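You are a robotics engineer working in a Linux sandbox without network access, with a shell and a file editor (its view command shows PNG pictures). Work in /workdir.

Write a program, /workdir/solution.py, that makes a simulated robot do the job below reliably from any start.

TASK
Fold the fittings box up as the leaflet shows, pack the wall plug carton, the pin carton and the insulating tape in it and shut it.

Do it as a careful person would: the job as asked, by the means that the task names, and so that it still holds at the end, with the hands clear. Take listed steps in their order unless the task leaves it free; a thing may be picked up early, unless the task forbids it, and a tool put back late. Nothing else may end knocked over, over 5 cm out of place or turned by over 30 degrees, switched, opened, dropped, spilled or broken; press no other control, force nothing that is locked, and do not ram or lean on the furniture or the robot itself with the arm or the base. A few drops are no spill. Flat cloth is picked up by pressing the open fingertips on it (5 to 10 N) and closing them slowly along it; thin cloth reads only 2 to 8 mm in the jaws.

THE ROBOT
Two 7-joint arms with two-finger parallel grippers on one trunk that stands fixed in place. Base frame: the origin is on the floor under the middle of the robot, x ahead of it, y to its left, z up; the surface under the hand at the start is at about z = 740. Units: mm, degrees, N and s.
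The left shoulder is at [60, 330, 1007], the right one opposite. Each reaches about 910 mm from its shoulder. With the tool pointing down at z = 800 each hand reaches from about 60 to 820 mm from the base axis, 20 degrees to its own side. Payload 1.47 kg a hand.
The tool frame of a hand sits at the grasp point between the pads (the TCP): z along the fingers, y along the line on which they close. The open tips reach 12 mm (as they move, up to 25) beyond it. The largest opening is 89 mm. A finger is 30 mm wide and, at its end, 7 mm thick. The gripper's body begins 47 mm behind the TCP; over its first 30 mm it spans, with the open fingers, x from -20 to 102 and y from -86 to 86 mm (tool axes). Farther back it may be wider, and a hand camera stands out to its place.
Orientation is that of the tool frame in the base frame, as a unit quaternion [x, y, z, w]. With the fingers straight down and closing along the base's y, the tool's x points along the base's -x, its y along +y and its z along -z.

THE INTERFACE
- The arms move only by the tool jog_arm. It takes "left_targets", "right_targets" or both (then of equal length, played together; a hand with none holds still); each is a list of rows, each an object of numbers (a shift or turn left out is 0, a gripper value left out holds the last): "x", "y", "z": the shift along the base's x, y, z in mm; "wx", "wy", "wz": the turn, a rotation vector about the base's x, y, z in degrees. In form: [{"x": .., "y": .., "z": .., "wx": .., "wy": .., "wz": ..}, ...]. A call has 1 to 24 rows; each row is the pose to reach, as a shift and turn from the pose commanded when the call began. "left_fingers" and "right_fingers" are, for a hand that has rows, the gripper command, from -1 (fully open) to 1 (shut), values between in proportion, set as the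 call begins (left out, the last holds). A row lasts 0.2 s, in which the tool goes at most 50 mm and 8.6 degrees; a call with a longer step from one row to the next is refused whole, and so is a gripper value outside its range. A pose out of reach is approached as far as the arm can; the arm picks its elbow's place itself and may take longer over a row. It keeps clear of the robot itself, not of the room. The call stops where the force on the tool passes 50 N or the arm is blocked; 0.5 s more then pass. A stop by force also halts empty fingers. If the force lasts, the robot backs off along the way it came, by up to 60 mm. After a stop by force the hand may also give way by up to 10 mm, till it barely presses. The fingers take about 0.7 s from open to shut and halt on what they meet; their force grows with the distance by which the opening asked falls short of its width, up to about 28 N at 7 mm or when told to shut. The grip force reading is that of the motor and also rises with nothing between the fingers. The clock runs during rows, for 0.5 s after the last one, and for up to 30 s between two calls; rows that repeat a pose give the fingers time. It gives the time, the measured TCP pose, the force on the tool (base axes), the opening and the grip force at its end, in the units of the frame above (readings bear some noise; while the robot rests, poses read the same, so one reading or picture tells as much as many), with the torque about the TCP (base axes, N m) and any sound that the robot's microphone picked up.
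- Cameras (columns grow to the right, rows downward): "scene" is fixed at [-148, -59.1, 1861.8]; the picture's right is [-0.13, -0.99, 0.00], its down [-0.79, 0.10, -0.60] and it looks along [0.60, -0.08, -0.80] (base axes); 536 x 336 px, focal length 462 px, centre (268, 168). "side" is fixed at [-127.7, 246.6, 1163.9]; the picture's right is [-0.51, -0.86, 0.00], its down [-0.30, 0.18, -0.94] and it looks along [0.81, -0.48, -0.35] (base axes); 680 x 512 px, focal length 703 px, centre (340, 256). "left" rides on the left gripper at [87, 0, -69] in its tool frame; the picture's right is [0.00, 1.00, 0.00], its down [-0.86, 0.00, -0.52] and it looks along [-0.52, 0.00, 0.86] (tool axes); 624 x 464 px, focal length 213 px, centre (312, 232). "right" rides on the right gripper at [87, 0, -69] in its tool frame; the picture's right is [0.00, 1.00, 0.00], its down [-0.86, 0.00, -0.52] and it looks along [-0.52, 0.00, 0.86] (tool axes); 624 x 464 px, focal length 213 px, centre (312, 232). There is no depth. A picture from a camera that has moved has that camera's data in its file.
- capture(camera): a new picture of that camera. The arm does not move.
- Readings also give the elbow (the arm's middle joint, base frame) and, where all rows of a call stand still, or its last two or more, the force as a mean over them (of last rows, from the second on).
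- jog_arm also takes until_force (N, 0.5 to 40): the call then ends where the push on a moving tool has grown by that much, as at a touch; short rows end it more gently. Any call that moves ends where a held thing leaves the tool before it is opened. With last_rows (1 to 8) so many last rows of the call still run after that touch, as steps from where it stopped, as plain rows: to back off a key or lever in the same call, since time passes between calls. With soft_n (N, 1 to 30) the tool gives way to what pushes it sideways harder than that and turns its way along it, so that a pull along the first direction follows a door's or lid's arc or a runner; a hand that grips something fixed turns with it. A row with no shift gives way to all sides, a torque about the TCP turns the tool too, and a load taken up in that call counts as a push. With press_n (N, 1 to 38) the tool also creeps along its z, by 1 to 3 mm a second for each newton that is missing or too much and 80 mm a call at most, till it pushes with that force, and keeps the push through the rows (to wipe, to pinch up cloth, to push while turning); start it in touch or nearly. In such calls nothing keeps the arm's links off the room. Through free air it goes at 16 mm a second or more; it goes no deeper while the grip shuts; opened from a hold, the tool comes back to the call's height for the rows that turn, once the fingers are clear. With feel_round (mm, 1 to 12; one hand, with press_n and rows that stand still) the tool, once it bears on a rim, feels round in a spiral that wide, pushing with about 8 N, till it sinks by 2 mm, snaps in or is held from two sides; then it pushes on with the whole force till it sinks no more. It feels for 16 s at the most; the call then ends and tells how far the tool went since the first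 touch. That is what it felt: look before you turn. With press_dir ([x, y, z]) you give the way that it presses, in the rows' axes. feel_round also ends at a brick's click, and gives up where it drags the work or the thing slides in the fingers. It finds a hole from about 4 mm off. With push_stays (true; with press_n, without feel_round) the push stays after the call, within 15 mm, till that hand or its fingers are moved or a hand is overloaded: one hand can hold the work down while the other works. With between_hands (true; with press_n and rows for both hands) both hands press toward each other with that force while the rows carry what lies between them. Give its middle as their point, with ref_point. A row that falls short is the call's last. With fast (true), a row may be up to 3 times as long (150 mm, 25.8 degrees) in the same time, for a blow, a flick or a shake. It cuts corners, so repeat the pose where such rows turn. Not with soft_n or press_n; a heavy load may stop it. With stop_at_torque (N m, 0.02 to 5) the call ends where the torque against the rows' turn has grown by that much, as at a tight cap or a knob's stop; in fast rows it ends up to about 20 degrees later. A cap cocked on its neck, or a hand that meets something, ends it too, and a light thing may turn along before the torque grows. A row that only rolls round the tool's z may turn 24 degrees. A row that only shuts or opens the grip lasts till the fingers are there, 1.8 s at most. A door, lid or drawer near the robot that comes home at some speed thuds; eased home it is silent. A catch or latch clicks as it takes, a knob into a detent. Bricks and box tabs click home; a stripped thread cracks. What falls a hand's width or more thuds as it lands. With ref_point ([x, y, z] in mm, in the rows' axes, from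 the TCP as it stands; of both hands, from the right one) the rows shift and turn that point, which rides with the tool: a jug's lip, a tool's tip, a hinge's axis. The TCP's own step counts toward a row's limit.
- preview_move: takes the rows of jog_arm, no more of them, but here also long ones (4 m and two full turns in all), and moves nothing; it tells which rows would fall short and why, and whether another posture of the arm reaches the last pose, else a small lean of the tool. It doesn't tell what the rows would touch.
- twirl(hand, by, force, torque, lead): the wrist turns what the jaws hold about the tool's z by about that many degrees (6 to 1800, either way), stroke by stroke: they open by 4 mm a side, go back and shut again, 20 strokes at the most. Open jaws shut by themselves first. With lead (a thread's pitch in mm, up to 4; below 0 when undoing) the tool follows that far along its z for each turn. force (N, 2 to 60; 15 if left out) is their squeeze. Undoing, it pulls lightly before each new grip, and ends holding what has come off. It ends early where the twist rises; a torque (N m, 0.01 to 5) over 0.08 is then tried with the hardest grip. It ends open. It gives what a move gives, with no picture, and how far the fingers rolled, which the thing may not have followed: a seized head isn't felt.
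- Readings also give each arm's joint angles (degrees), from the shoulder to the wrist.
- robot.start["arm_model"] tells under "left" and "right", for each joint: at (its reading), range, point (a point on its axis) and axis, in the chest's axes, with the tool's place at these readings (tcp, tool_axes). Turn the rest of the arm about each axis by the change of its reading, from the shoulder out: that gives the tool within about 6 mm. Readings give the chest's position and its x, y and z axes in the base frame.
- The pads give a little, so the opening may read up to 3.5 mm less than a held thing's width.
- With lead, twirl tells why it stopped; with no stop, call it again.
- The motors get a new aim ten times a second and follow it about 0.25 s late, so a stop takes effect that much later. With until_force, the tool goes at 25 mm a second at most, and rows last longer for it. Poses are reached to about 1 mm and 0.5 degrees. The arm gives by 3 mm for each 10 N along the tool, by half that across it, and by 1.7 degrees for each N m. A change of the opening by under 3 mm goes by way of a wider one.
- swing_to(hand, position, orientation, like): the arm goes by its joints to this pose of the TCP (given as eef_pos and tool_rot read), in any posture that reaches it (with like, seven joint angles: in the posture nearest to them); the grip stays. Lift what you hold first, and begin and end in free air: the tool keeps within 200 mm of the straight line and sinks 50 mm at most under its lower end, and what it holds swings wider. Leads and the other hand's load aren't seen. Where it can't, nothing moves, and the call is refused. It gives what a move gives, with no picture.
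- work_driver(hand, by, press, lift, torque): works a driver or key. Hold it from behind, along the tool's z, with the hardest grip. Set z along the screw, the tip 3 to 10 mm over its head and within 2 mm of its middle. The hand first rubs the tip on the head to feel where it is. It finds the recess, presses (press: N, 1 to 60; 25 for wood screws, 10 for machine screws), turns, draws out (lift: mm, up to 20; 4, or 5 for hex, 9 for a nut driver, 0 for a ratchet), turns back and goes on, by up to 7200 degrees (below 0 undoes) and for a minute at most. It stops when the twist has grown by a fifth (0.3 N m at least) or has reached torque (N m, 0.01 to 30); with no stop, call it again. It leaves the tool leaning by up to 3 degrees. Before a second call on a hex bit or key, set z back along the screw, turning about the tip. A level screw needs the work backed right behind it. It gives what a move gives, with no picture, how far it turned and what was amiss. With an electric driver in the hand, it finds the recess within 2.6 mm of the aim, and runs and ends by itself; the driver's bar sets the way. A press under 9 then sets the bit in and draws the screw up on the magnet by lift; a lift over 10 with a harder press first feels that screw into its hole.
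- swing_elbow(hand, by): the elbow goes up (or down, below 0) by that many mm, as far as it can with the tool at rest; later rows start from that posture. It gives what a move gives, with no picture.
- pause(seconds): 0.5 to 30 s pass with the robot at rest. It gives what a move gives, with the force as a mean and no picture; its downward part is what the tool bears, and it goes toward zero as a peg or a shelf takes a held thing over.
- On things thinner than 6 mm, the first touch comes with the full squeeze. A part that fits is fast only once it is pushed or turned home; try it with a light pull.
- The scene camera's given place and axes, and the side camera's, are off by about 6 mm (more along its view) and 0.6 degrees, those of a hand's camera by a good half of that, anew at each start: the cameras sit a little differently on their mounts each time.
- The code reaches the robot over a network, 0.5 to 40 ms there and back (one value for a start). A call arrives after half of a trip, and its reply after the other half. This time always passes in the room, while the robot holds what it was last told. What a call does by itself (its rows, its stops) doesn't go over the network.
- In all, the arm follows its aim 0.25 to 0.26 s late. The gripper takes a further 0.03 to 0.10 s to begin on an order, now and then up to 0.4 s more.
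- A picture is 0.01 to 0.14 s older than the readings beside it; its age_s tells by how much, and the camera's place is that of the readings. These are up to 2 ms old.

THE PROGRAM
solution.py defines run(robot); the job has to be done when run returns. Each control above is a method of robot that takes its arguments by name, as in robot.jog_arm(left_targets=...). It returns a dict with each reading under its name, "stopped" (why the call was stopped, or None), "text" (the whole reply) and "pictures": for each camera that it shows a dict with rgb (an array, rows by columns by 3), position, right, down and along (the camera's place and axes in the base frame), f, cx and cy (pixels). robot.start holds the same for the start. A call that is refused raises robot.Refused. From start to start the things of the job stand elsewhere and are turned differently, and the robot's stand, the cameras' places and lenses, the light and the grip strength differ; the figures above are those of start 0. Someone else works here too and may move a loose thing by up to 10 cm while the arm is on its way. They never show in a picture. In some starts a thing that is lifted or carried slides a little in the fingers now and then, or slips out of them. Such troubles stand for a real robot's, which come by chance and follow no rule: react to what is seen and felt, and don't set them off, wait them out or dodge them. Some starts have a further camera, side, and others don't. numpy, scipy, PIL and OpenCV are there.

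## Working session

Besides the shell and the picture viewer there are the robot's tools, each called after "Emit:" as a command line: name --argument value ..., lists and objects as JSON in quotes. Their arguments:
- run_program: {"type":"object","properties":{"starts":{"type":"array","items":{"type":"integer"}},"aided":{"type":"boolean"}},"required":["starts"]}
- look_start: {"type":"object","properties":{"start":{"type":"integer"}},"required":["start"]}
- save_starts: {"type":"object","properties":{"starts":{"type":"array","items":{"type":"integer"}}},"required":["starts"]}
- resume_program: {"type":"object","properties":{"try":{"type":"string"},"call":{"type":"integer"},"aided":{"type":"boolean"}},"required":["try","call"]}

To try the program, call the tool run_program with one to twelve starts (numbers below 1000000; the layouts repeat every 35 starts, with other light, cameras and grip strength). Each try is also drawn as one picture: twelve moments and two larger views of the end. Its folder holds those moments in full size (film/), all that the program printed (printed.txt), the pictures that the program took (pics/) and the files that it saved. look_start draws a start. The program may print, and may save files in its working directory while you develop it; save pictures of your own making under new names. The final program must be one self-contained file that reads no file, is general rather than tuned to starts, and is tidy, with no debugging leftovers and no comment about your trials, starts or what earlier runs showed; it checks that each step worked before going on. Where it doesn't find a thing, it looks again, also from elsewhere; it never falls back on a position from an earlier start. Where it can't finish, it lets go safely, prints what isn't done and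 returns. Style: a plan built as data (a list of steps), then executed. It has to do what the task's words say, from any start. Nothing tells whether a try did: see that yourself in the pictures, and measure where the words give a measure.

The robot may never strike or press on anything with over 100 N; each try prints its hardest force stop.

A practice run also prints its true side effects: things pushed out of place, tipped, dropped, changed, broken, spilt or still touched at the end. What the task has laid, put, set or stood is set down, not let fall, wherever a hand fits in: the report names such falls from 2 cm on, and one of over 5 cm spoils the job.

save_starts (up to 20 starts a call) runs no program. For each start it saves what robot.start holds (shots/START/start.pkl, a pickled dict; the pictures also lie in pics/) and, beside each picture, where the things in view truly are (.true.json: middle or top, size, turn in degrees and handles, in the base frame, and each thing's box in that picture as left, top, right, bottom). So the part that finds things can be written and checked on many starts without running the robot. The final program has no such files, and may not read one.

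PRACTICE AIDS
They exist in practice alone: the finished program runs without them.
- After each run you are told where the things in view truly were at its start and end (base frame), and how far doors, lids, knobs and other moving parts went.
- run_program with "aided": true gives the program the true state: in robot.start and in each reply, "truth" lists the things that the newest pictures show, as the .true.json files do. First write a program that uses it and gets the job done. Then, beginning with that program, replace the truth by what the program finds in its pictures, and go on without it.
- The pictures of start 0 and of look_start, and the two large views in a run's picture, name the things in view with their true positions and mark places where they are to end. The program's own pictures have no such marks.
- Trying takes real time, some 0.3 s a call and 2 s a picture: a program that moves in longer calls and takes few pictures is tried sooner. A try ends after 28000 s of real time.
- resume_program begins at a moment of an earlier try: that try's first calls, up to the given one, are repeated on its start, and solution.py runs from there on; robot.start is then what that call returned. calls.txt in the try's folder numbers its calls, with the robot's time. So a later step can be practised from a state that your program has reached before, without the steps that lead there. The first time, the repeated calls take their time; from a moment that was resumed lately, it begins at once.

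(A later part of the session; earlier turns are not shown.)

Emit:
run_program --starts '[89,92,93,94,97,98]' --aided true

```text
start 89: the program ran to its end; ended at 51 s after 25 calls; force stops 1, the hardest at 50 N; side effects: fit box is still touched; fit box back is still touched; picture: runs/056_start89/film.png
truly, at the start (base frame, mm): fittings box middle [539.0, -199.0, 741.0], turned -24.0 degrees; wall plug carton middle [465.0, 35.0, 749.0], turned 36.0 degrees; fittings box inside top [541.0, -195.0, 742.0], turned -24.0 degrees; pin carton middle [863.0, -334.0, 748.0], turned 10.0 degrees; insulating tape middle [540.0, 124.0, 748.0], turned 103.0 degrees; fittings box front wall middle [509.0, -267.0, 741.0], turned to 0.0 degrees (shut 90.0, open 0.0); fittings box right front ear middle [600.0, -306.0, 741.0], turned to -0.0 degrees (shut 90.0, open 0.0); fittings box left lid wing middle [516.0, -26.0, 741.0], turned to 0.0 degrees (shut 90.0, open 0.0); fittings box left back ear middle [478.0, -92.0, 741.0], turned to 0.0 degrees (shut 90.0, open 0.0); fittings box left front ear middle [419.0, -225.0, 741.0], turned to -0.0 degrees (shut 90.0, open 0.0); fittings box tuck flap middle [628.0, 0.0, 741.0], turned to -0.0 degrees (shut 90.0, open 0.0); fittings box right outer wall middle [637.0, -242.0, 741.0], turned to -0.0 degrees (shut 90.0, open 0.0); fittings box lid middle [599.0, -64.0, 741.0], turned to -0.0 degrees (shut 90.0, open 0.0); fittings box right wall top middle [663.0, -254.0, 741.0], turned to -0.0 degrees (shut 90.0, open 0.0); fittings box right inner wall middle [688.0, -265.0, 741.0], turned to -0.0 degrees (shut 90.0, open 0.0); fittings box left inner wall middle [390.0, -133.0, 741.0], turned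 to -0.0 degrees (shut 90.0, open 0.0)
truly, at the end (base frame, mm): fittings box middle [502.0, -264.0, 741.0], turned -38.0 degrees; wall plug carton middle [465.0, 35.0, 749.0], turned 36.0 degrees; fittings box inside top [505.0, -260.0, 742.0], turned -38.0 degrees; pin carton middle [863.0, -334.0, 748.0], turned 10.0 degrees; insulating tape middle [540.0, 124.0, 748.0], turned 103.0 degrees; fittings box back wall middle [548.0, -205.0, 741.0], turned to 0.0 degrees (shut 90.0, open 0.0); fittings box lid middle [594.0, -147.0, 741.0], turned to 0.0 degrees (shut 90.0, open 0.0); fittings box right back ear middle [625.0, -267.0, 741.0], turned to 0.8 degrees (shut 90.0, open 0.0); fittings box left back ear middle [469.0, -145.0, 741.0], turned to 1.3 degrees (shut 90.0, open 0.0); fittings box right outer wall middle [587.0, -330.0, 741.0], turned to 0.0 degrees (shut 90.0, open 0.0); fittings box left outer wall middle [418.0, -198.0, 741.0], turned to 0.6 degrees (shut 90.0, open 0.0); fittings box right lid wing middle [666.0, -203.0, 741.0], turned to 0.2 degrees (shut 90.0, open 0.0); fittings box front wall middle [457.0, -322.0, 741.0], turned to 0.1 degrees (shut 90.0, open 0.0); fittings box left lid wing middle [522.0, -90.0, 741.0], turned to 0.2 degrees (shut 90.0, open 0.0); fittings box right wall top middle [609.0, -347.0, 741.0], turned to 0.0 degrees (shut 90.0, open 0.0); fittings box left wall top middle [396.0, -180.0, 742.0], turned to -0.0 degrees (shut 90.0, open 0.0)
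truly, parts that move: fittings box front wall turns from 90 (shut) to 0 (open) degrees: 0 at the start, 0 to 0.1 on the way, 0.1 at the end; fittings box right front ear turns from 90 (shut) to 0 (open) degrees: -0 at the start, -0 to -0 on the way, -0 at the end; fittings box left lid wing turns from 90 (shut) to 0 (open) degrees: 0 at the start, 0 to 0.2 on the way, 0.2 at the end; fittings box left back ear turns from 90 (shut) to 0 (open) degrees: 0 at the start, 0 to 1.3 on the way, 1.3 at the end; fittings box left front ear turns from 90 (shut) to 0 (open) degrees: -0 at the start, -0 to -0 on the way, -0 at the end; fittings box tuck flap turns from 90 (shut) to 0 (open) degrees: -0 at the start, -0 to -0 on the way, -0 at the end; fittings box right outer wall turns from 90 (shut) to 0 (open) degrees: -0 at the start, -0 to -0 on the way, 0 at the end; fittings box lid turns from 90 (shut) to 0 (open) degrees: -0 at the start, -0 to -0 on the way, 0 at the end
FAILED 3 slide the blank to the edge [25]: stopped in row 3 (right hand): the force on the tool passed its limit at 50 N (the readings are from after the stop); the commanded pose is now the measured one

start 92: the program ran to its end; ended at 587 s after 356 calls; force stops 0; side effects: none; picture: runs/056_start92/film.png
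truly, at the start (base frame, mm): fittings box middle [596.0, -184.0, 741.0], turned -19.0 degrees; wall plug carton middle [515.0, 103.0, 749.0], turned 124.0 degrees; fittings box inside top [597.0, -181.0, 742.0], turned -19.0 degrees; pin carton middle [816.0, -196.0, 748.0], turned -72.0 degrees; insulating tape middle [449.0, 11.0, 748.0], turned 5.0 degrees; fittings box left lid wing middle [557.0, -14.0, 741.0], turned to 0.0 degrees (shut 90.0, open 0.0); fittings box left back ear middle [525.0, -84.0, 741.0], turned to 0.0 degrees (shut 90.0, open 0.0); fittings box left inner wall middle [441.0, -132.0, 741.0], turned to -0.0 degrees (shut 90.0, open 0.0); fittings box left wall top middle [468.0, -141.0, 741.0], turned to -0.0 degrees (shut 90.0, open 0.0); fittings box tuck flap middle [665.0, 22.0, 741.0], turned to -0.0 degrees (shut 90.0, open 0.0); fittings box lid middle [643.0, -44.0, 741.0], turned to -0.0 degrees (shut 90.0, open 0.0); fittings box left outer wall middle [494.0, -150.0, 741.0], turned to -0.0 degrees (shut 90.0, open 0.0); fittings box back wall middle [620.0, -114.0, 741.0], turned to -0.0 degrees (shut 90.0, open 0.0); fittings box left front ear middle [479.0, -222.0, 741.0], turned to -0.0 degrees (shut 90.0, open 0.0); fittings box right lid wing middle [730.0, -72.0, 741.0], turned to 0.0 degrees (shut 90.0, open 0.0); fittings box front wall middle [572.0, -255.0, 741.0], turned to 0.0 degrees (shut 90.0, open 0.0)
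truly, at the end (base frame, mm): fittings box middle [484.0, -74.0, 741.0], turned -71.0 degrees; wall plug carton middle [473.0, -48.0, 751.0], turned -161.0 degrees; fittings box inside top [487.0, -73.0, 742.0], turned -71.0 degrees; pin carton middle [487.0, -108.0, 750.0], turned 19.0 degrees; insulating tape middle [476.0, -56.0, 768.0], turned 57.0 degrees; fittings box right wall top middle [509.0, -148.0, 793.0], turned to 94.4 degrees (shut 90.0, open 0.0); fittings box right front ear middle [481.0, -158.0, 767.0], turned to 89.4 degrees (shut 90.0, open 0.0); fittings box right outer wall middle [510.0, -150.0, 767.0], turned to 89.5 degrees (shut 90.0, open 0.0); fittings box right lid wing middle [506.0, -141.0, 772.0], turned to 95.6 degrees (shut 90.0, open 0.0); fittings box right inner wall middle [508.0, -146.0, 767.0], turned to 84.8 degrees (shut 90.0, open 0.0); fittings box right back ear middle [535.0, -139.0, 765.0], turned to 89.4 degrees (shut 90.0, open 0.0); fittings box front wall middle [436.0, -90.0, 767.0], turned to 86.1 degrees (shut 90.0, open 0.0); fittings box tuck flap middle [439.0, -89.0, 766.0], turned to 88.4 degrees (shut 90.0, open 0.0); fittings box lid middle [483.0, -74.0, 791.0], turned to 91.0 degrees (shut 90.0, open 0.0)
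truly, parts that move: fittings box left lid wing turns from 90 (shut) to 0 (open) degrees: 0 at the start, -1.5 to 165.9 on the way, 96 at the end; fittings box left back ear turns from 90 (shut) to 0 (open) degrees: 0 at the start, 0 to 161.3 on the way, 89.4 at the end; fittings box left inner wall turns from 90 (shut) to 0 (open) degrees: -0 at the start, -0 to 107 on the way, 83.6 at the end; fittings box left wall top turns from 90 (shut) to 0 (open) degrees: -0 at the start, -0 to 103.1 on the way, 95.6 at the end; fittings box tuck flap turns from 90 (shut) to 0 (open) degrees: -0 at the start, -5.3 to 123.3 on the way, 88.4 at the end; fittings box lid turns from 90 (shut) to 0 (open) degrees: -0 at the start, -10.5 to 91 on the way, 91 at the end; fittings box left outer wall turns from 90 (shut) to 0 (open) degrees: -0 at the start, -0 to 90.6 on the way, 89.5 at the end; fittings box back wall turns from 90 (shut) to 0 (open) degrees: -0 at the start, -0 to 140.9 on the way, 91.5 at the end
END BW=92? FW=86 LLG=96? L=91 RLG=96 TF=88 | [0 1 1] 0 tilt 0

start 93: the program ran to its end; ended at 553 s after 322 calls; force stops 0; side effects: none; picture: runs/056_start93/film.png
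truly, at the start (base frame, mm): fittings box middle [509.0, -53.0, 741.0], turned -27.0 degrees; wall plug carton middle [588.0, 142.0, 751.0], turned 73.0 degrees; fittings box inside top [511.0, -50.0, 742.0], turned -27.0 degrees; pin carton middle [845.0, -135.0, 748.0], turned 168.0 degrees; insulating tape middle [536.0, 232.0, 748.0], turned -142.0 degrees; fittings box tuck flap middle [608.0, 141.0, 741.0], turned to -0.0 degrees (shut 90.0, open 0.0); fittings box left lid wing middle [495.0, 121.0, 741.0], turned to 0.0 degrees (shut 90.0, open 0.0); fittings box lid middle [576.0, 78.0, 741.0], turned to -0.0 degrees (shut 90.0, open 0.0); fittings box front wall middle [476.0, -120.0, 741.0], turned to -0.0 degrees (shut 90.0, open 0.0); box leaflet middle [832.0, 111.0, 873.0], turned -45.0 degrees; fittings box left front ear middle [388.0, -74.0, 741.0], turned to -0.0 degrees (shut 90.0, open 0.0); fittings box right lid wing middle [658.0, 38.0, 741.0], turned to 0.0 degrees (shut 90.0, open 0.0); fittings box right front ear middle [565.0, -163.0, 741.0], turned to -0.0 degrees (shut 90.0, open 0.0); fittings box left back ear middle [454.0, 56.0, 741.0], turned to 0.0 degrees (shut 90.0, open 0.0); fittings box back wall middle [543.0, 13.0, 741.0], turned to -0.0 degrees (shut 90.0, open 0.0); fittings box left outer wall middle [414.0, -5.0, 741.0], turned to -0.0 degrees (shut 90.0, open 0.0)
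truly, at the end (base frame, mm): fittings box middle [481.0, -59.0, 741.0], turned -71.0 degrees; wall plug carton middle [470.0, -33.0, 751.0], turned 19.0 degrees; fittings box inside top [484.0, -58.0, 742.0], turned -71.0 degrees; pin carton middle [488.0, -90.0, 750.0], turned -161.0 degrees; insulating tape middle [476.0, -39.0, 768.0], turned -134.0 degrees; fittings box right wall top middle [506.0, -134.0, 793.0], turned to 91.5 degrees (shut 90.0, open 0.0); fittings box right front ear middle [478.0, -143.0, 766.0], turned to 89.4 degrees (shut 90.0, open 0.0); fittings box right outer wall middle [506.0, -136.0, 767.0], turned to 89.5 degrees (shut 90.0, open 0.0); fittings box right inner wall middle [505.0, -131.0, 768.0], turned to 87.7 degrees (shut 90.0, open 0.0); fittings box right lid wing middle [502.0, -126.0, 772.0], turned to 97.2 degrees (shut 90.0, open 0.0); fittings box right back ear middle [531.0, -125.0, 765.0], turned to 89.4 degrees (shut 90.0, open 0.0); fittings box front wall middle [433.0, -75.0, 767.0], turned to 87.5 degrees (shut 90.0, open 0.0); fittings box tuck flap middle [436.0, -74.0, 766.0], turned to 88.5 degrees (shut 90.0, open 0.0); fittings box lid middle [480.0, -59.0, 791.0], turned to 91.0 degrees (shut 90.0, open 0.0)
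truly, parts that move: fittings box tuck flap turns from 90 (shut) to 0 (open) degrees: -0 at the start, -0 to 119.3 on the way, 88.5 at the end; fittings box left lid wing turns from 90 (shut) to 0 (open) degrees: 0 at the start, -0.8 to 163.2 on the way, 94.4 at the end; fittings box lid turns from 90 (shut) to 0 (open) degrees: -0 at the start, -6.3 to 91 on the way, 91 at the end; fittings box front wall turns from 90 (shut) to 0 (open) degrees: -0 at the start, -1 to 90 on the way, 87.5 at the end; fittings box left front ear turns from 90 (shut) to 0 (open) degrees: -0 at the start, -0 to 165.4 on the way, 89.4 at the end; fittings box right lid wing turns from 90 (shut) to 0 (open) degrees: 0 at the start, 0 to 167.1 on the way, 97.2 at the end; fittings box right front ear turns from 90 (shut) to 0 (open) degrees: -0 at the start, -0 to 163.9 on the way, 89.4 at the end; fittings box left back ear turns from 90 (shut) to 0 (open) degrees: 0 at the start, 0 to 160.1 on the way, 89.4 at the end
END BW=92? FW=88 LLG=94? L=91 RLG=97 TF=88 | [0 1 1] 1 tilt 0

start 94: the program ran to its end; ended at 578 s after 327 calls; force stops 0; side effects: none; picture: runs/056_start94/film.png
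truly, at the start (base frame, mm): fittings box middle [551.0, -164.0, 741.0], turned -62.0 degrees; wall plug carton middle [352.0, -36.0, 749.0], turned -157.0 degrees; fittings box inside top [555.0, -162.0, 742.0], turned -62.0 degrees; pin carton middle [797.0, -291.0, 748.0], turned -22.0 degrees; insulating tape middle [518.0, 180.0, 748.0], turned 52.0 degrees; fittings box right front ear middle [534.0, -286.0, 741.0], turned to -0.0 degrees (shut 90.0, open 0.0); fittings box right wall top middle [615.0, -283.0, 741.0], turned to -0.0 degrees (shut 90.0, open 0.0); fittings box right inner wall middle [628.0, -308.0, 741.0], turned to -0.0 degrees (shut 90.0, open 0.0); fittings box right outer wall middle [602.0, -258.0, 741.0], turned to -0.0 degrees (shut 90.0, open 0.0); fittings box front wall middle [486.0, -199.0, 741.0], turned to 0.0 degrees (shut 90.0, open 0.0); fittings box left inner wall middle [474.0, -21.0, 741.0], turned to -0.0 degrees (shut 90.0, open 0.0); fittings box right back ear middle [662.0, -217.0, 741.0], turned to 0.0 degrees (shut 90.0, open 0.0); fittings box left wall top middle [487.0, -45.0, 741.0], turned to -0.0 degrees (shut 90.0, open 0.0); fittings box left outer wall middle [500.0, -70.0, 741.0], turned to -0.0 degrees (shut 90.0, open 0.0); fittings box left back ear middle [568.0, -42.0, 741.0], turned to 0.0 degrees (shut 90.0, open 0.0); fittings box back wall middle [617.0, -129.0, 741.0], turned to -0.0 degrees (shut 90.0, open 0.0)
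truly, at the end (base frame, mm): fittings box middle [449.0, -108.0, 741.0], turned -70.0 degrees; wall plug carton middle [438.0, -82.0, 751.0], turned -159.0 degrees; fittings box inside top [452.0, -107.0, 742.0], turned -70.0 degrees; pin carton middle [457.0, -138.0, 750.0], turned 20.0 degrees; insulating tape middle [448.0, -84.0, 768.0], turned 54.0 degrees; fittings box right wall top middle [476.0, -182.0, 793.0], turned to 95.0 degrees (shut 90.0, open 0.0); fittings box right front ear middle [448.0, -192.0, 767.0], turned to 89.4 degrees (shut 90.0, open 0.0); fittings box right outer wall middle [477.0, -184.0, 767.0], turned to 89.5 degrees (shut 90.0, open 0.0); fittings box right lid wing middle [472.0, -174.0, 772.0], turned to 97.2 degrees (shut 90.0, open 0.0); fittings box right inner wall middle [475.0, -179.0, 767.0], turned to 84.2 degrees (shut 90.0, open 0.0); fittings box right back ear middle [501.0, -172.0, 765.0], turned to 89.4 degrees (shut 90.0, open 0.0); fittings box front wall middle [401.0, -126.0, 766.0], turned to 84.5 degrees (shut 90.0, open 0.0); fittings box tuck flap middle [405.0, -124.0, 766.0], turned to 88.4 degrees (shut 90.0, open 0.0); fittings box lid middle [448.0, -108.0, 791.0], turned to 91.0 degrees (shut 90.0, open 0.0); fittings box back wall middle [493.0, -92.0, 767.0], turned to 91.5 degrees (shut 90.0, open 0.0); fittings box left wall top middle [421.0, -34.0, 793.0], turned to 92.8 degrees (shut 90.0, open 0.0)
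truly, parts that move: fittings box right front ear turns from 90 (shut) to 0 (open) degrees: -0 at the start, -0 to 155.8 on the way, 89.4 at the end; fittings box right wall top turns from 90 (shut) to 0 (open) degrees: -0 at the start, -0 to 102.8 on the way, 95 at the end; fittings box right inner wall turns from 90 (shut) to 0 (open) degrees: -0 at the start, -0.1 to 105.4 on the way, 84.2 at the end; fittings box right outer wall turns from 90 (shut) to 0 (open) degrees: -0 at the start, -1.9 to 90.7 on the way, 89.5 at the end; fittings box front wall turns from 90 (shut) to 0 (open) degrees: 0 at the start, -0.8 to 88.6 on the way, 84.5 at the end; fittings box left inner wall turns from 90 (shut) to 0 (open) degrees: -0 at the start, -0.1 to 105.8 on the way, 86.4 at the end; fittings box right back ear turns from 90 (shut) to 0 (open) degrees: 0 at the start, -0.4 to 172 on the way, 89.4 at the end; fittings box left wall top turns from 90 (shut) to 0 (open) degrees: -0 at the start, -0 to 99.9 on the way, 92.8 at the end
END BW=92 FW=84 LLG=95? L=91 RLG=97 TF=88 | [ 0 -1  1] -0 tilt 0

start 97: the program ran to its end; ended at 526 s after 306 calls; force stops 0; side effects: none; picture: runs/056_start97/film.png
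truly, at the start (base frame, mm): fittings box middle [538.0, -137.0, 741.0], turned -51.0 degrees; wall plug carton middle [522.0, 113.0, 749.0], turned -44.0 degrees; fittings box inside top [541.0, -135.0, 742.0], turned -51.0 degrees; pin carton middle [876.0, -188.0, 748.0], turned 31.0 degrees; insulating tape middle [551.0, 251.0, 748.0], turned -9.0 degrees; fittings box right front ear middle [543.0, -260.0, 741.0], turned to -0.0 degrees (shut 90.0, open 0.0); fittings box front wall middle [480.0, -184.0, 741.0], turned to 0.0 degrees (shut 90.0, open 0.0); fittings box right outer wall middle [604.0, -221.0, 741.0], turned to -0.0 degrees (shut 90.0, open 0.0); fittings box right wall top middle [622.0, -243.0, 741.0], turned to -0.0 degrees (shut 90.0, open 0.0); fittings box left front ear middle [419.0, -105.0, 741.0], turned to -0.0 degrees (shut 90.0, open 0.0); fittings box right inner wall middle [639.0, -265.0, 741.0], turned to -0.0 degrees (shut 90.0, open 0.0); fittings box left outer wall middle [471.0, -54.0, 741.0], turned to -0.0 degrees (shut 90.0, open 0.0); fittings box right back ear middle [656.0, -169.0, 741.0], turned to 0.0 degrees (shut 90.0, open 0.0); fittings box back wall middle [596.0, -91.0, 741.0], turned to -0.0 degrees (shut 90.0, open 0.0); fittings box left wall top middle [453.0, -32.0, 741.0], turned to -0.0 degrees (shut 90.0, open 0.0); fittings box left inner wall middle [436.0, -10.0, 741.0], turned to -0.0 degrees (shut 90.0, open 0.0)
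truly, at the end (base frame, mm): fittings box middle [485.0, -64.0, 741.0], turned -73.0 degrees; wall plug carton middle [471.0, -37.0, 751.0], turned -163.0 degrees; fittings box inside top [489.0, -63.0, 742.0], turned -73.0 degrees; pin carton middle [488.0, -95.0, 750.0], turned 17.0 degrees; insulating tape middle [481.0, -42.0, 768.0], turned -16.0 degrees; fittings box right wall top middle [508.0, -139.0, 793.0], turned to 94.2 degrees (shut 90.0, open 0.0); fittings box right front ear middle [480.0, -148.0, 767.0], turned to 89.4 degrees (shut 90.0, open 0.0); fittings box right outer wall middle [509.0, -141.0, 767.0], turned to 89.5 degrees (shut 90.0, open 0.0); fittings box right lid wing middle [505.0, -131.0, 772.0], turned to 95.5 degrees (shut 90.0, open 0.0); fittings box right inner wall middle [507.0, -136.0, 767.0], turned to 84.9 degrees (shut 90.0, open 0.0); fittings box right back ear middle [534.0, -131.0, 765.0], turned to 89.4 degrees (shut 90.0, open 0.0); fittings box front wall middle [437.0, -79.0, 767.0], turned to 86.5 degrees (shut 90.0, open 0.0); fittings box tuck flap middle [440.0, -78.0, 766.0], turned to 88.5 degrees (shut 90.0, open 0.0); fittings box lid middle [485.0, -64.0, 791.0], turned to 91.0 degrees (shut 90.0, open 0.0)
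truly, parts that move: fittings box right front ear turns from 90 (shut) to 0 (open) degrees: -0 at the start, -0 to 159.2 on the way, 89.4 at the end; fittings box front wall turns from 90 (shut) to 0 (open) degrees: 0 at the start, -0.5 to 90 on the way, 86.5 at the end; fittings box right outer wall turns from 90 (shut) to 0 (open) degrees: -0 at the start, -1.7 to 90.7 on the way, 89.5 at the end; fittings box right wall top turns from 90 (shut) to 0 (open) degrees: -0 at the start, -0 to 103.2 on the way, 94.2 at the end; fittings box left front ear turns from 90 (shut) to 0 (open) degrees: -0 at the start, -0 to 165 on the way, 89.4 at the end; fittings box right inner wall turns from 90 (shut) to 0 (open) degrees: -0 at the start, -0 to 105.2 on the way, 84.9 at the end; fittings box left outer wall turns from 90 (shut) to 0 (open) degrees: -0 at the start, -0.4 to 90.8 on the way, 89.5 at the end; fittings box right back ear turns from 90 (shut) to 0 (open) degrees: 0 at the start, -0.4 to 172 on the way, 89.4 at the end
END BW=92? FW=86 LLG=94? L=91 RLG=96 TF=88 | [ 1 -1  1] -0 tilt 0

start 98: the program ran to its end; ended at 572 s after 330 calls; force stops 0; side effects: none; picture: runs/056_start98/film.png
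truly, at the start (base frame, mm): fittings box middle [543.0, -106.0, 741.0], turned -61.0 degrees; wall plug carton middle [583.0, 235.0, 749.0], turned -76.0 degrees; fittings box inside top [546.0, -104.0, 742.0], turned -61.0 degrees; pin carton middle [783.0, -182.0, 748.0], turned -174.0 degrees; insulating tape middle [460.0, 141.0, 748.0], turned 148.0 degrees; fittings box left inner wall middle [463.0, 37.0, 741.0], turned to -0.0 degrees (shut 90.0, open 0.0); fittings box left wall top middle [476.0, 13.0, 741.0], turned to -0.0 degrees (shut 90.0, open 0.0); fittings box left outer wall middle [490.0, -12.0, 741.0], turned to -0.0 degrees (shut 90.0, open 0.0); fittings box left back ear middle [558.0, 17.0, 741.0], turned to 0.0 degrees (shut 90.0, open 0.0); fittings box front wall middle [478.0, -142.0, 741.0], turned to 0.0 degrees (shut 90.0, open 0.0); fittings box left front ear middle [431.0, -55.0, 741.0], turned to -0.0 degrees (shut 90.0, open 0.0); fittings box right front ear middle [528.0, -228.0, 741.0], turned to -0.0 degrees (shut 90.0, open 0.0); fittings box left lid wing middle [628.0, 47.0, 741.0], turned to 0.0 degrees (shut 90.0, open 0.0); fittings box right outer wall middle [595.0, -199.0, 741.0], turned to -0.0 degrees (shut 90.0, open 0.0); fittings box right wall top middle [609.0, -224.0, 741.0], turned to -0.0 degrees (shut 90.0, open 0.0); fittings box back wall middle [608.0, -69.0, 741.0], turned to -0.0 degrees (shut 90.0, open 0.0)
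truly, at the end (base frame, mm): fittings box middle [481.0, -61.0, 741.0], turned -73.0 degrees; wall plug carton middle [469.0, -34.0, 751.0], turned -162.0 degrees; fittings box inside top [485.0, -60.0, 742.0], turned -73.0 degrees; pin carton middle [483.0, -96.0, 750.0], turned -163.0 degrees; insulating tape middle [478.0, -40.0, 768.0], turned 63.0 degrees; fittings box right wall top middle [504.0, -136.0, 793.0], turned to 92.3 degrees (shut 90.0, open 0.0); fittings box right front ear middle [477.0, -145.0, 766.0], turned to 89.4 degrees (shut 90.0, open 0.0); fittings box right outer wall middle [505.0, -139.0, 767.0], turned to 89.5 degrees (shut 90.0, open 0.0); fittings box right lid wing middle [502.0, -129.0, 772.0], turned to 94.4 degrees (shut 90.0, open 0.0); fittings box right inner wall middle [504.0, -134.0, 768.0], turned to 86.9 degrees (shut 90.0, open 0.0); fittings box right back ear middle [530.0, -128.0, 765.0], turned to 89.4 degrees (shut 90.0, open 0.0); fittings box front wall middle [434.0, -76.0, 767.0], turned to 87.6 degrees (shut 90.0, open 0.0); fittings box tuck flap middle [436.0, -75.0, 766.0], turned to 88.5 degrees (shut 90.0, open 0.0); fittings box lid middle [481.0, -61.0, 791.0], turned to 91.0 degrees (shut 90.0, open 0.0)
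truly, parts that move: fittings box left inner wall turns from 90 (shut) to 0 (open) degrees: -0 at the start, -0 to 106.3 on the way, 84.7 at the end; fittings box left wall top turns from 90 (shut) to 0 (open) degrees: -0 at the start, -0 to 102.9 on the way, 94.5 at the end; fittings box left outer wall turns from 90 (shut) to 0 (open) degrees: -0 at the start, -0.2 to 90.6 on the way, 89.5 at the end; fittings box left back ear turns from 90 (shut) to 0 (open) degrees: 0 at the start, 0 to 157.4 on the way, 89.4 at the end; fittings box front wall turns from 90 (shut) to 0 (open) degrees: 0 at the start, -0.9 to 90 on the way, 87.6 at the end; fittings box left front ear turns from 90 (shut) to 0 (open) degrees: -0 at the start, -0 to 163.7 on the way, 89.4 at the end; fittings box right front ear turns from 90 (shut) to 0 (open) degrees: -0 at the start, -0 to 160.5 on the way, 89.4 at the end; fittings box left lid wing turns from 90 (shut) to 0 (open) degrees: 0 at the start, -1.3 to 167.3 on the way, 96.8 at the end
END BW=92? FW=88 LLG=97? L=91 RLG=94 TF=88 | [-1 -1  1] -0 tilt 0
```

```bash
cd /workdir/w; R=$(ls ../runs | tail -1 | cut -c1-3); python3 an.py $R
```

```text
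056_start89: <3> [24] stopped: stopped in row 3 (right hand): the force on the tool passed its limit at 50 N (the reading 0.0 65.5 | <3> FAILED stopped in row 3 (right hand): the force on the tool passed its limit at 50 N (the readings are from after the stop); the commanded pose is now
056_start92: <15> shift [225] wall seen 3 true 0 dz -7 tilt 2 | <16> set_down [247] [485. 125.] False pin [133. 50.3] -49 z41 t1 | <16> [248] sleft-tool 59.9 0.0 | <16> look_for [255] pin carton True pin [ 0.3 -1.7] -1 z8 t0 | <16> shift [266] pin seen 4 true -0 dz -2 tilt 0 | 1980
056_start93: <16> shift [214] pin seen 1 true 4 dz 0 tilt 0 | <16> take [214] right tilt 42 -165 [523. 316.] True 36.0 pin [-4.1 -0.2] -15 z9 t0 | <16> set_down [219] [485. 165.] True pin [-3.2 -3.3] -14 z8 t0 | 2133
056_start94: <0> swing wanted [ 14. 0. 5. 118. -0. 51. -65.] got [ 38 0 -18 118 0 50 -65] | <16> shift [237] pin seen 4 true 2 dz -2 tilt 0 | 2209
056_start97: <16> shift [198] pin seen 0 true -4 dz 0 tilt 0 | <16> shift [216] pin seen 1 true 4 dz 2 tilt 0 | <17> shift [237] insu seen -1 true -4 dz 0 tilt 0 | 1948
056_start98: 2046
```

```bash
cd /workdir; wc -l w/p*.py; cat runs/056_start89/log.txt | tail -40
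```

```text
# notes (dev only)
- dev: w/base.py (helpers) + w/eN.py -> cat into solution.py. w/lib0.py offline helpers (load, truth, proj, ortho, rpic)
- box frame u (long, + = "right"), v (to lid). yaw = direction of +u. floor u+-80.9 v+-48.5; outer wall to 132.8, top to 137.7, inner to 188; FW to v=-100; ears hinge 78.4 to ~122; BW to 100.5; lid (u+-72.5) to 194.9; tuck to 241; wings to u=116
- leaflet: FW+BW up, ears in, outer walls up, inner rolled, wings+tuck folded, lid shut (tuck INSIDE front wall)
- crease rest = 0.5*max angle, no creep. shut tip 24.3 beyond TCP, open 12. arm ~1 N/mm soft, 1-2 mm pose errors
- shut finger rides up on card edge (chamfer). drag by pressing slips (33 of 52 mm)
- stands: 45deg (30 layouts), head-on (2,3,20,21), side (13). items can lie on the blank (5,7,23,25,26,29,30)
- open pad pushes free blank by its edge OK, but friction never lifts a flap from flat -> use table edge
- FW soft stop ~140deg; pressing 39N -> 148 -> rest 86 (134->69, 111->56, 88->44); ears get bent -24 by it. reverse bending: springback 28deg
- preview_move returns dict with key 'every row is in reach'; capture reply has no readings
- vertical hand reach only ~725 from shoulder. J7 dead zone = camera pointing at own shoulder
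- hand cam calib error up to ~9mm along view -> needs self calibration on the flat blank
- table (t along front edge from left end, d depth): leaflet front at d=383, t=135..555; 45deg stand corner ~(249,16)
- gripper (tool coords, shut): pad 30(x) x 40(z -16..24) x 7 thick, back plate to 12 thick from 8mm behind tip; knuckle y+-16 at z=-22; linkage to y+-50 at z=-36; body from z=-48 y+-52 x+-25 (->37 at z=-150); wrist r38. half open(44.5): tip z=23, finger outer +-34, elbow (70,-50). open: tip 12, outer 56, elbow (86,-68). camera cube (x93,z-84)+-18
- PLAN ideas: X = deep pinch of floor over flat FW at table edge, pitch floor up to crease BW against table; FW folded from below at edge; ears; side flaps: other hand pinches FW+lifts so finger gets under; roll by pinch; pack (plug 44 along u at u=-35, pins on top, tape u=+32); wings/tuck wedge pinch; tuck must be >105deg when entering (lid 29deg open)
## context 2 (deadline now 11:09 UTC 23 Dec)
PLAN v2: drag; R deep pinch; BW overfold over the TABLE EDGE (floor vertical, hinge 33 below top); R re-pinch FW only, pitch 90 = holder;
 L: left ears, left flap roll + squeeze (keeps pinch = holder); R: right ears, right roll; pack; wings/tuck/lid
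   165 w/p1.py
   241 w/p2.py
   389 w/p3.py
   366 w/p3_050.py
   926 w/p4.py
   731 w/p4_043.py
   850 w/p4_049.py
   908 w/p4_050.py
  4576 total
== 0 find the box and the things [0] t=0 real=0 
   offsets [3.01, 0.81, 0.51, -0.11, 0.04, 0.01] [2.23, -1.12, 4.56, 0.0, -0.14, -0.2] table [251.1 -56.2] -45.13 leaflet [125.  378.4] wall [-0.2 -0.2] -0 z9 t0 pin  [1.9 0.4] -0 z8 t0 insu [-0.4 -0. ] 0 z8 t0
== 1 choose where to work [15] t=25 real=24  | [0 0 1] -0 tilt 0
   W [ 457.2 -109.7] -74 C [ 457.2 -124.7] -74 edge 320.0
== 2 clear the blank's way [15] t=25 real=45  | [0 0 1] -0 tilt 0
== 3 slide the blank to the edge [15] t=25 real=45  | [0 0 1] -0 tilt 0
   see [19] found 0.90 moved [ 0.8 -0.1] 0.0 fw -0 bw 0 lid 0 :  | [-1  0  1] -0 tilt 0
   [22] stopped: stopped in row 4 (right hand): the held thing left the tool; the commanded pose is now the 0.0 66.4
   [24] stopped: stopped in row 3 (right hand): the force on the tool passed its limit at 50 N (the reading 0.0 65.5
FAILED stopped in row 3 (right hand): the force on the tool passed its limit at 50 N (the readings are from after the stop); the commanded pose is now the measured one [ -8 -27  -5 132  -2  75 -11] [ 15  23  -2 124   2  33 -34]  | [ -9 -75   1] -14 tilt 0
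```

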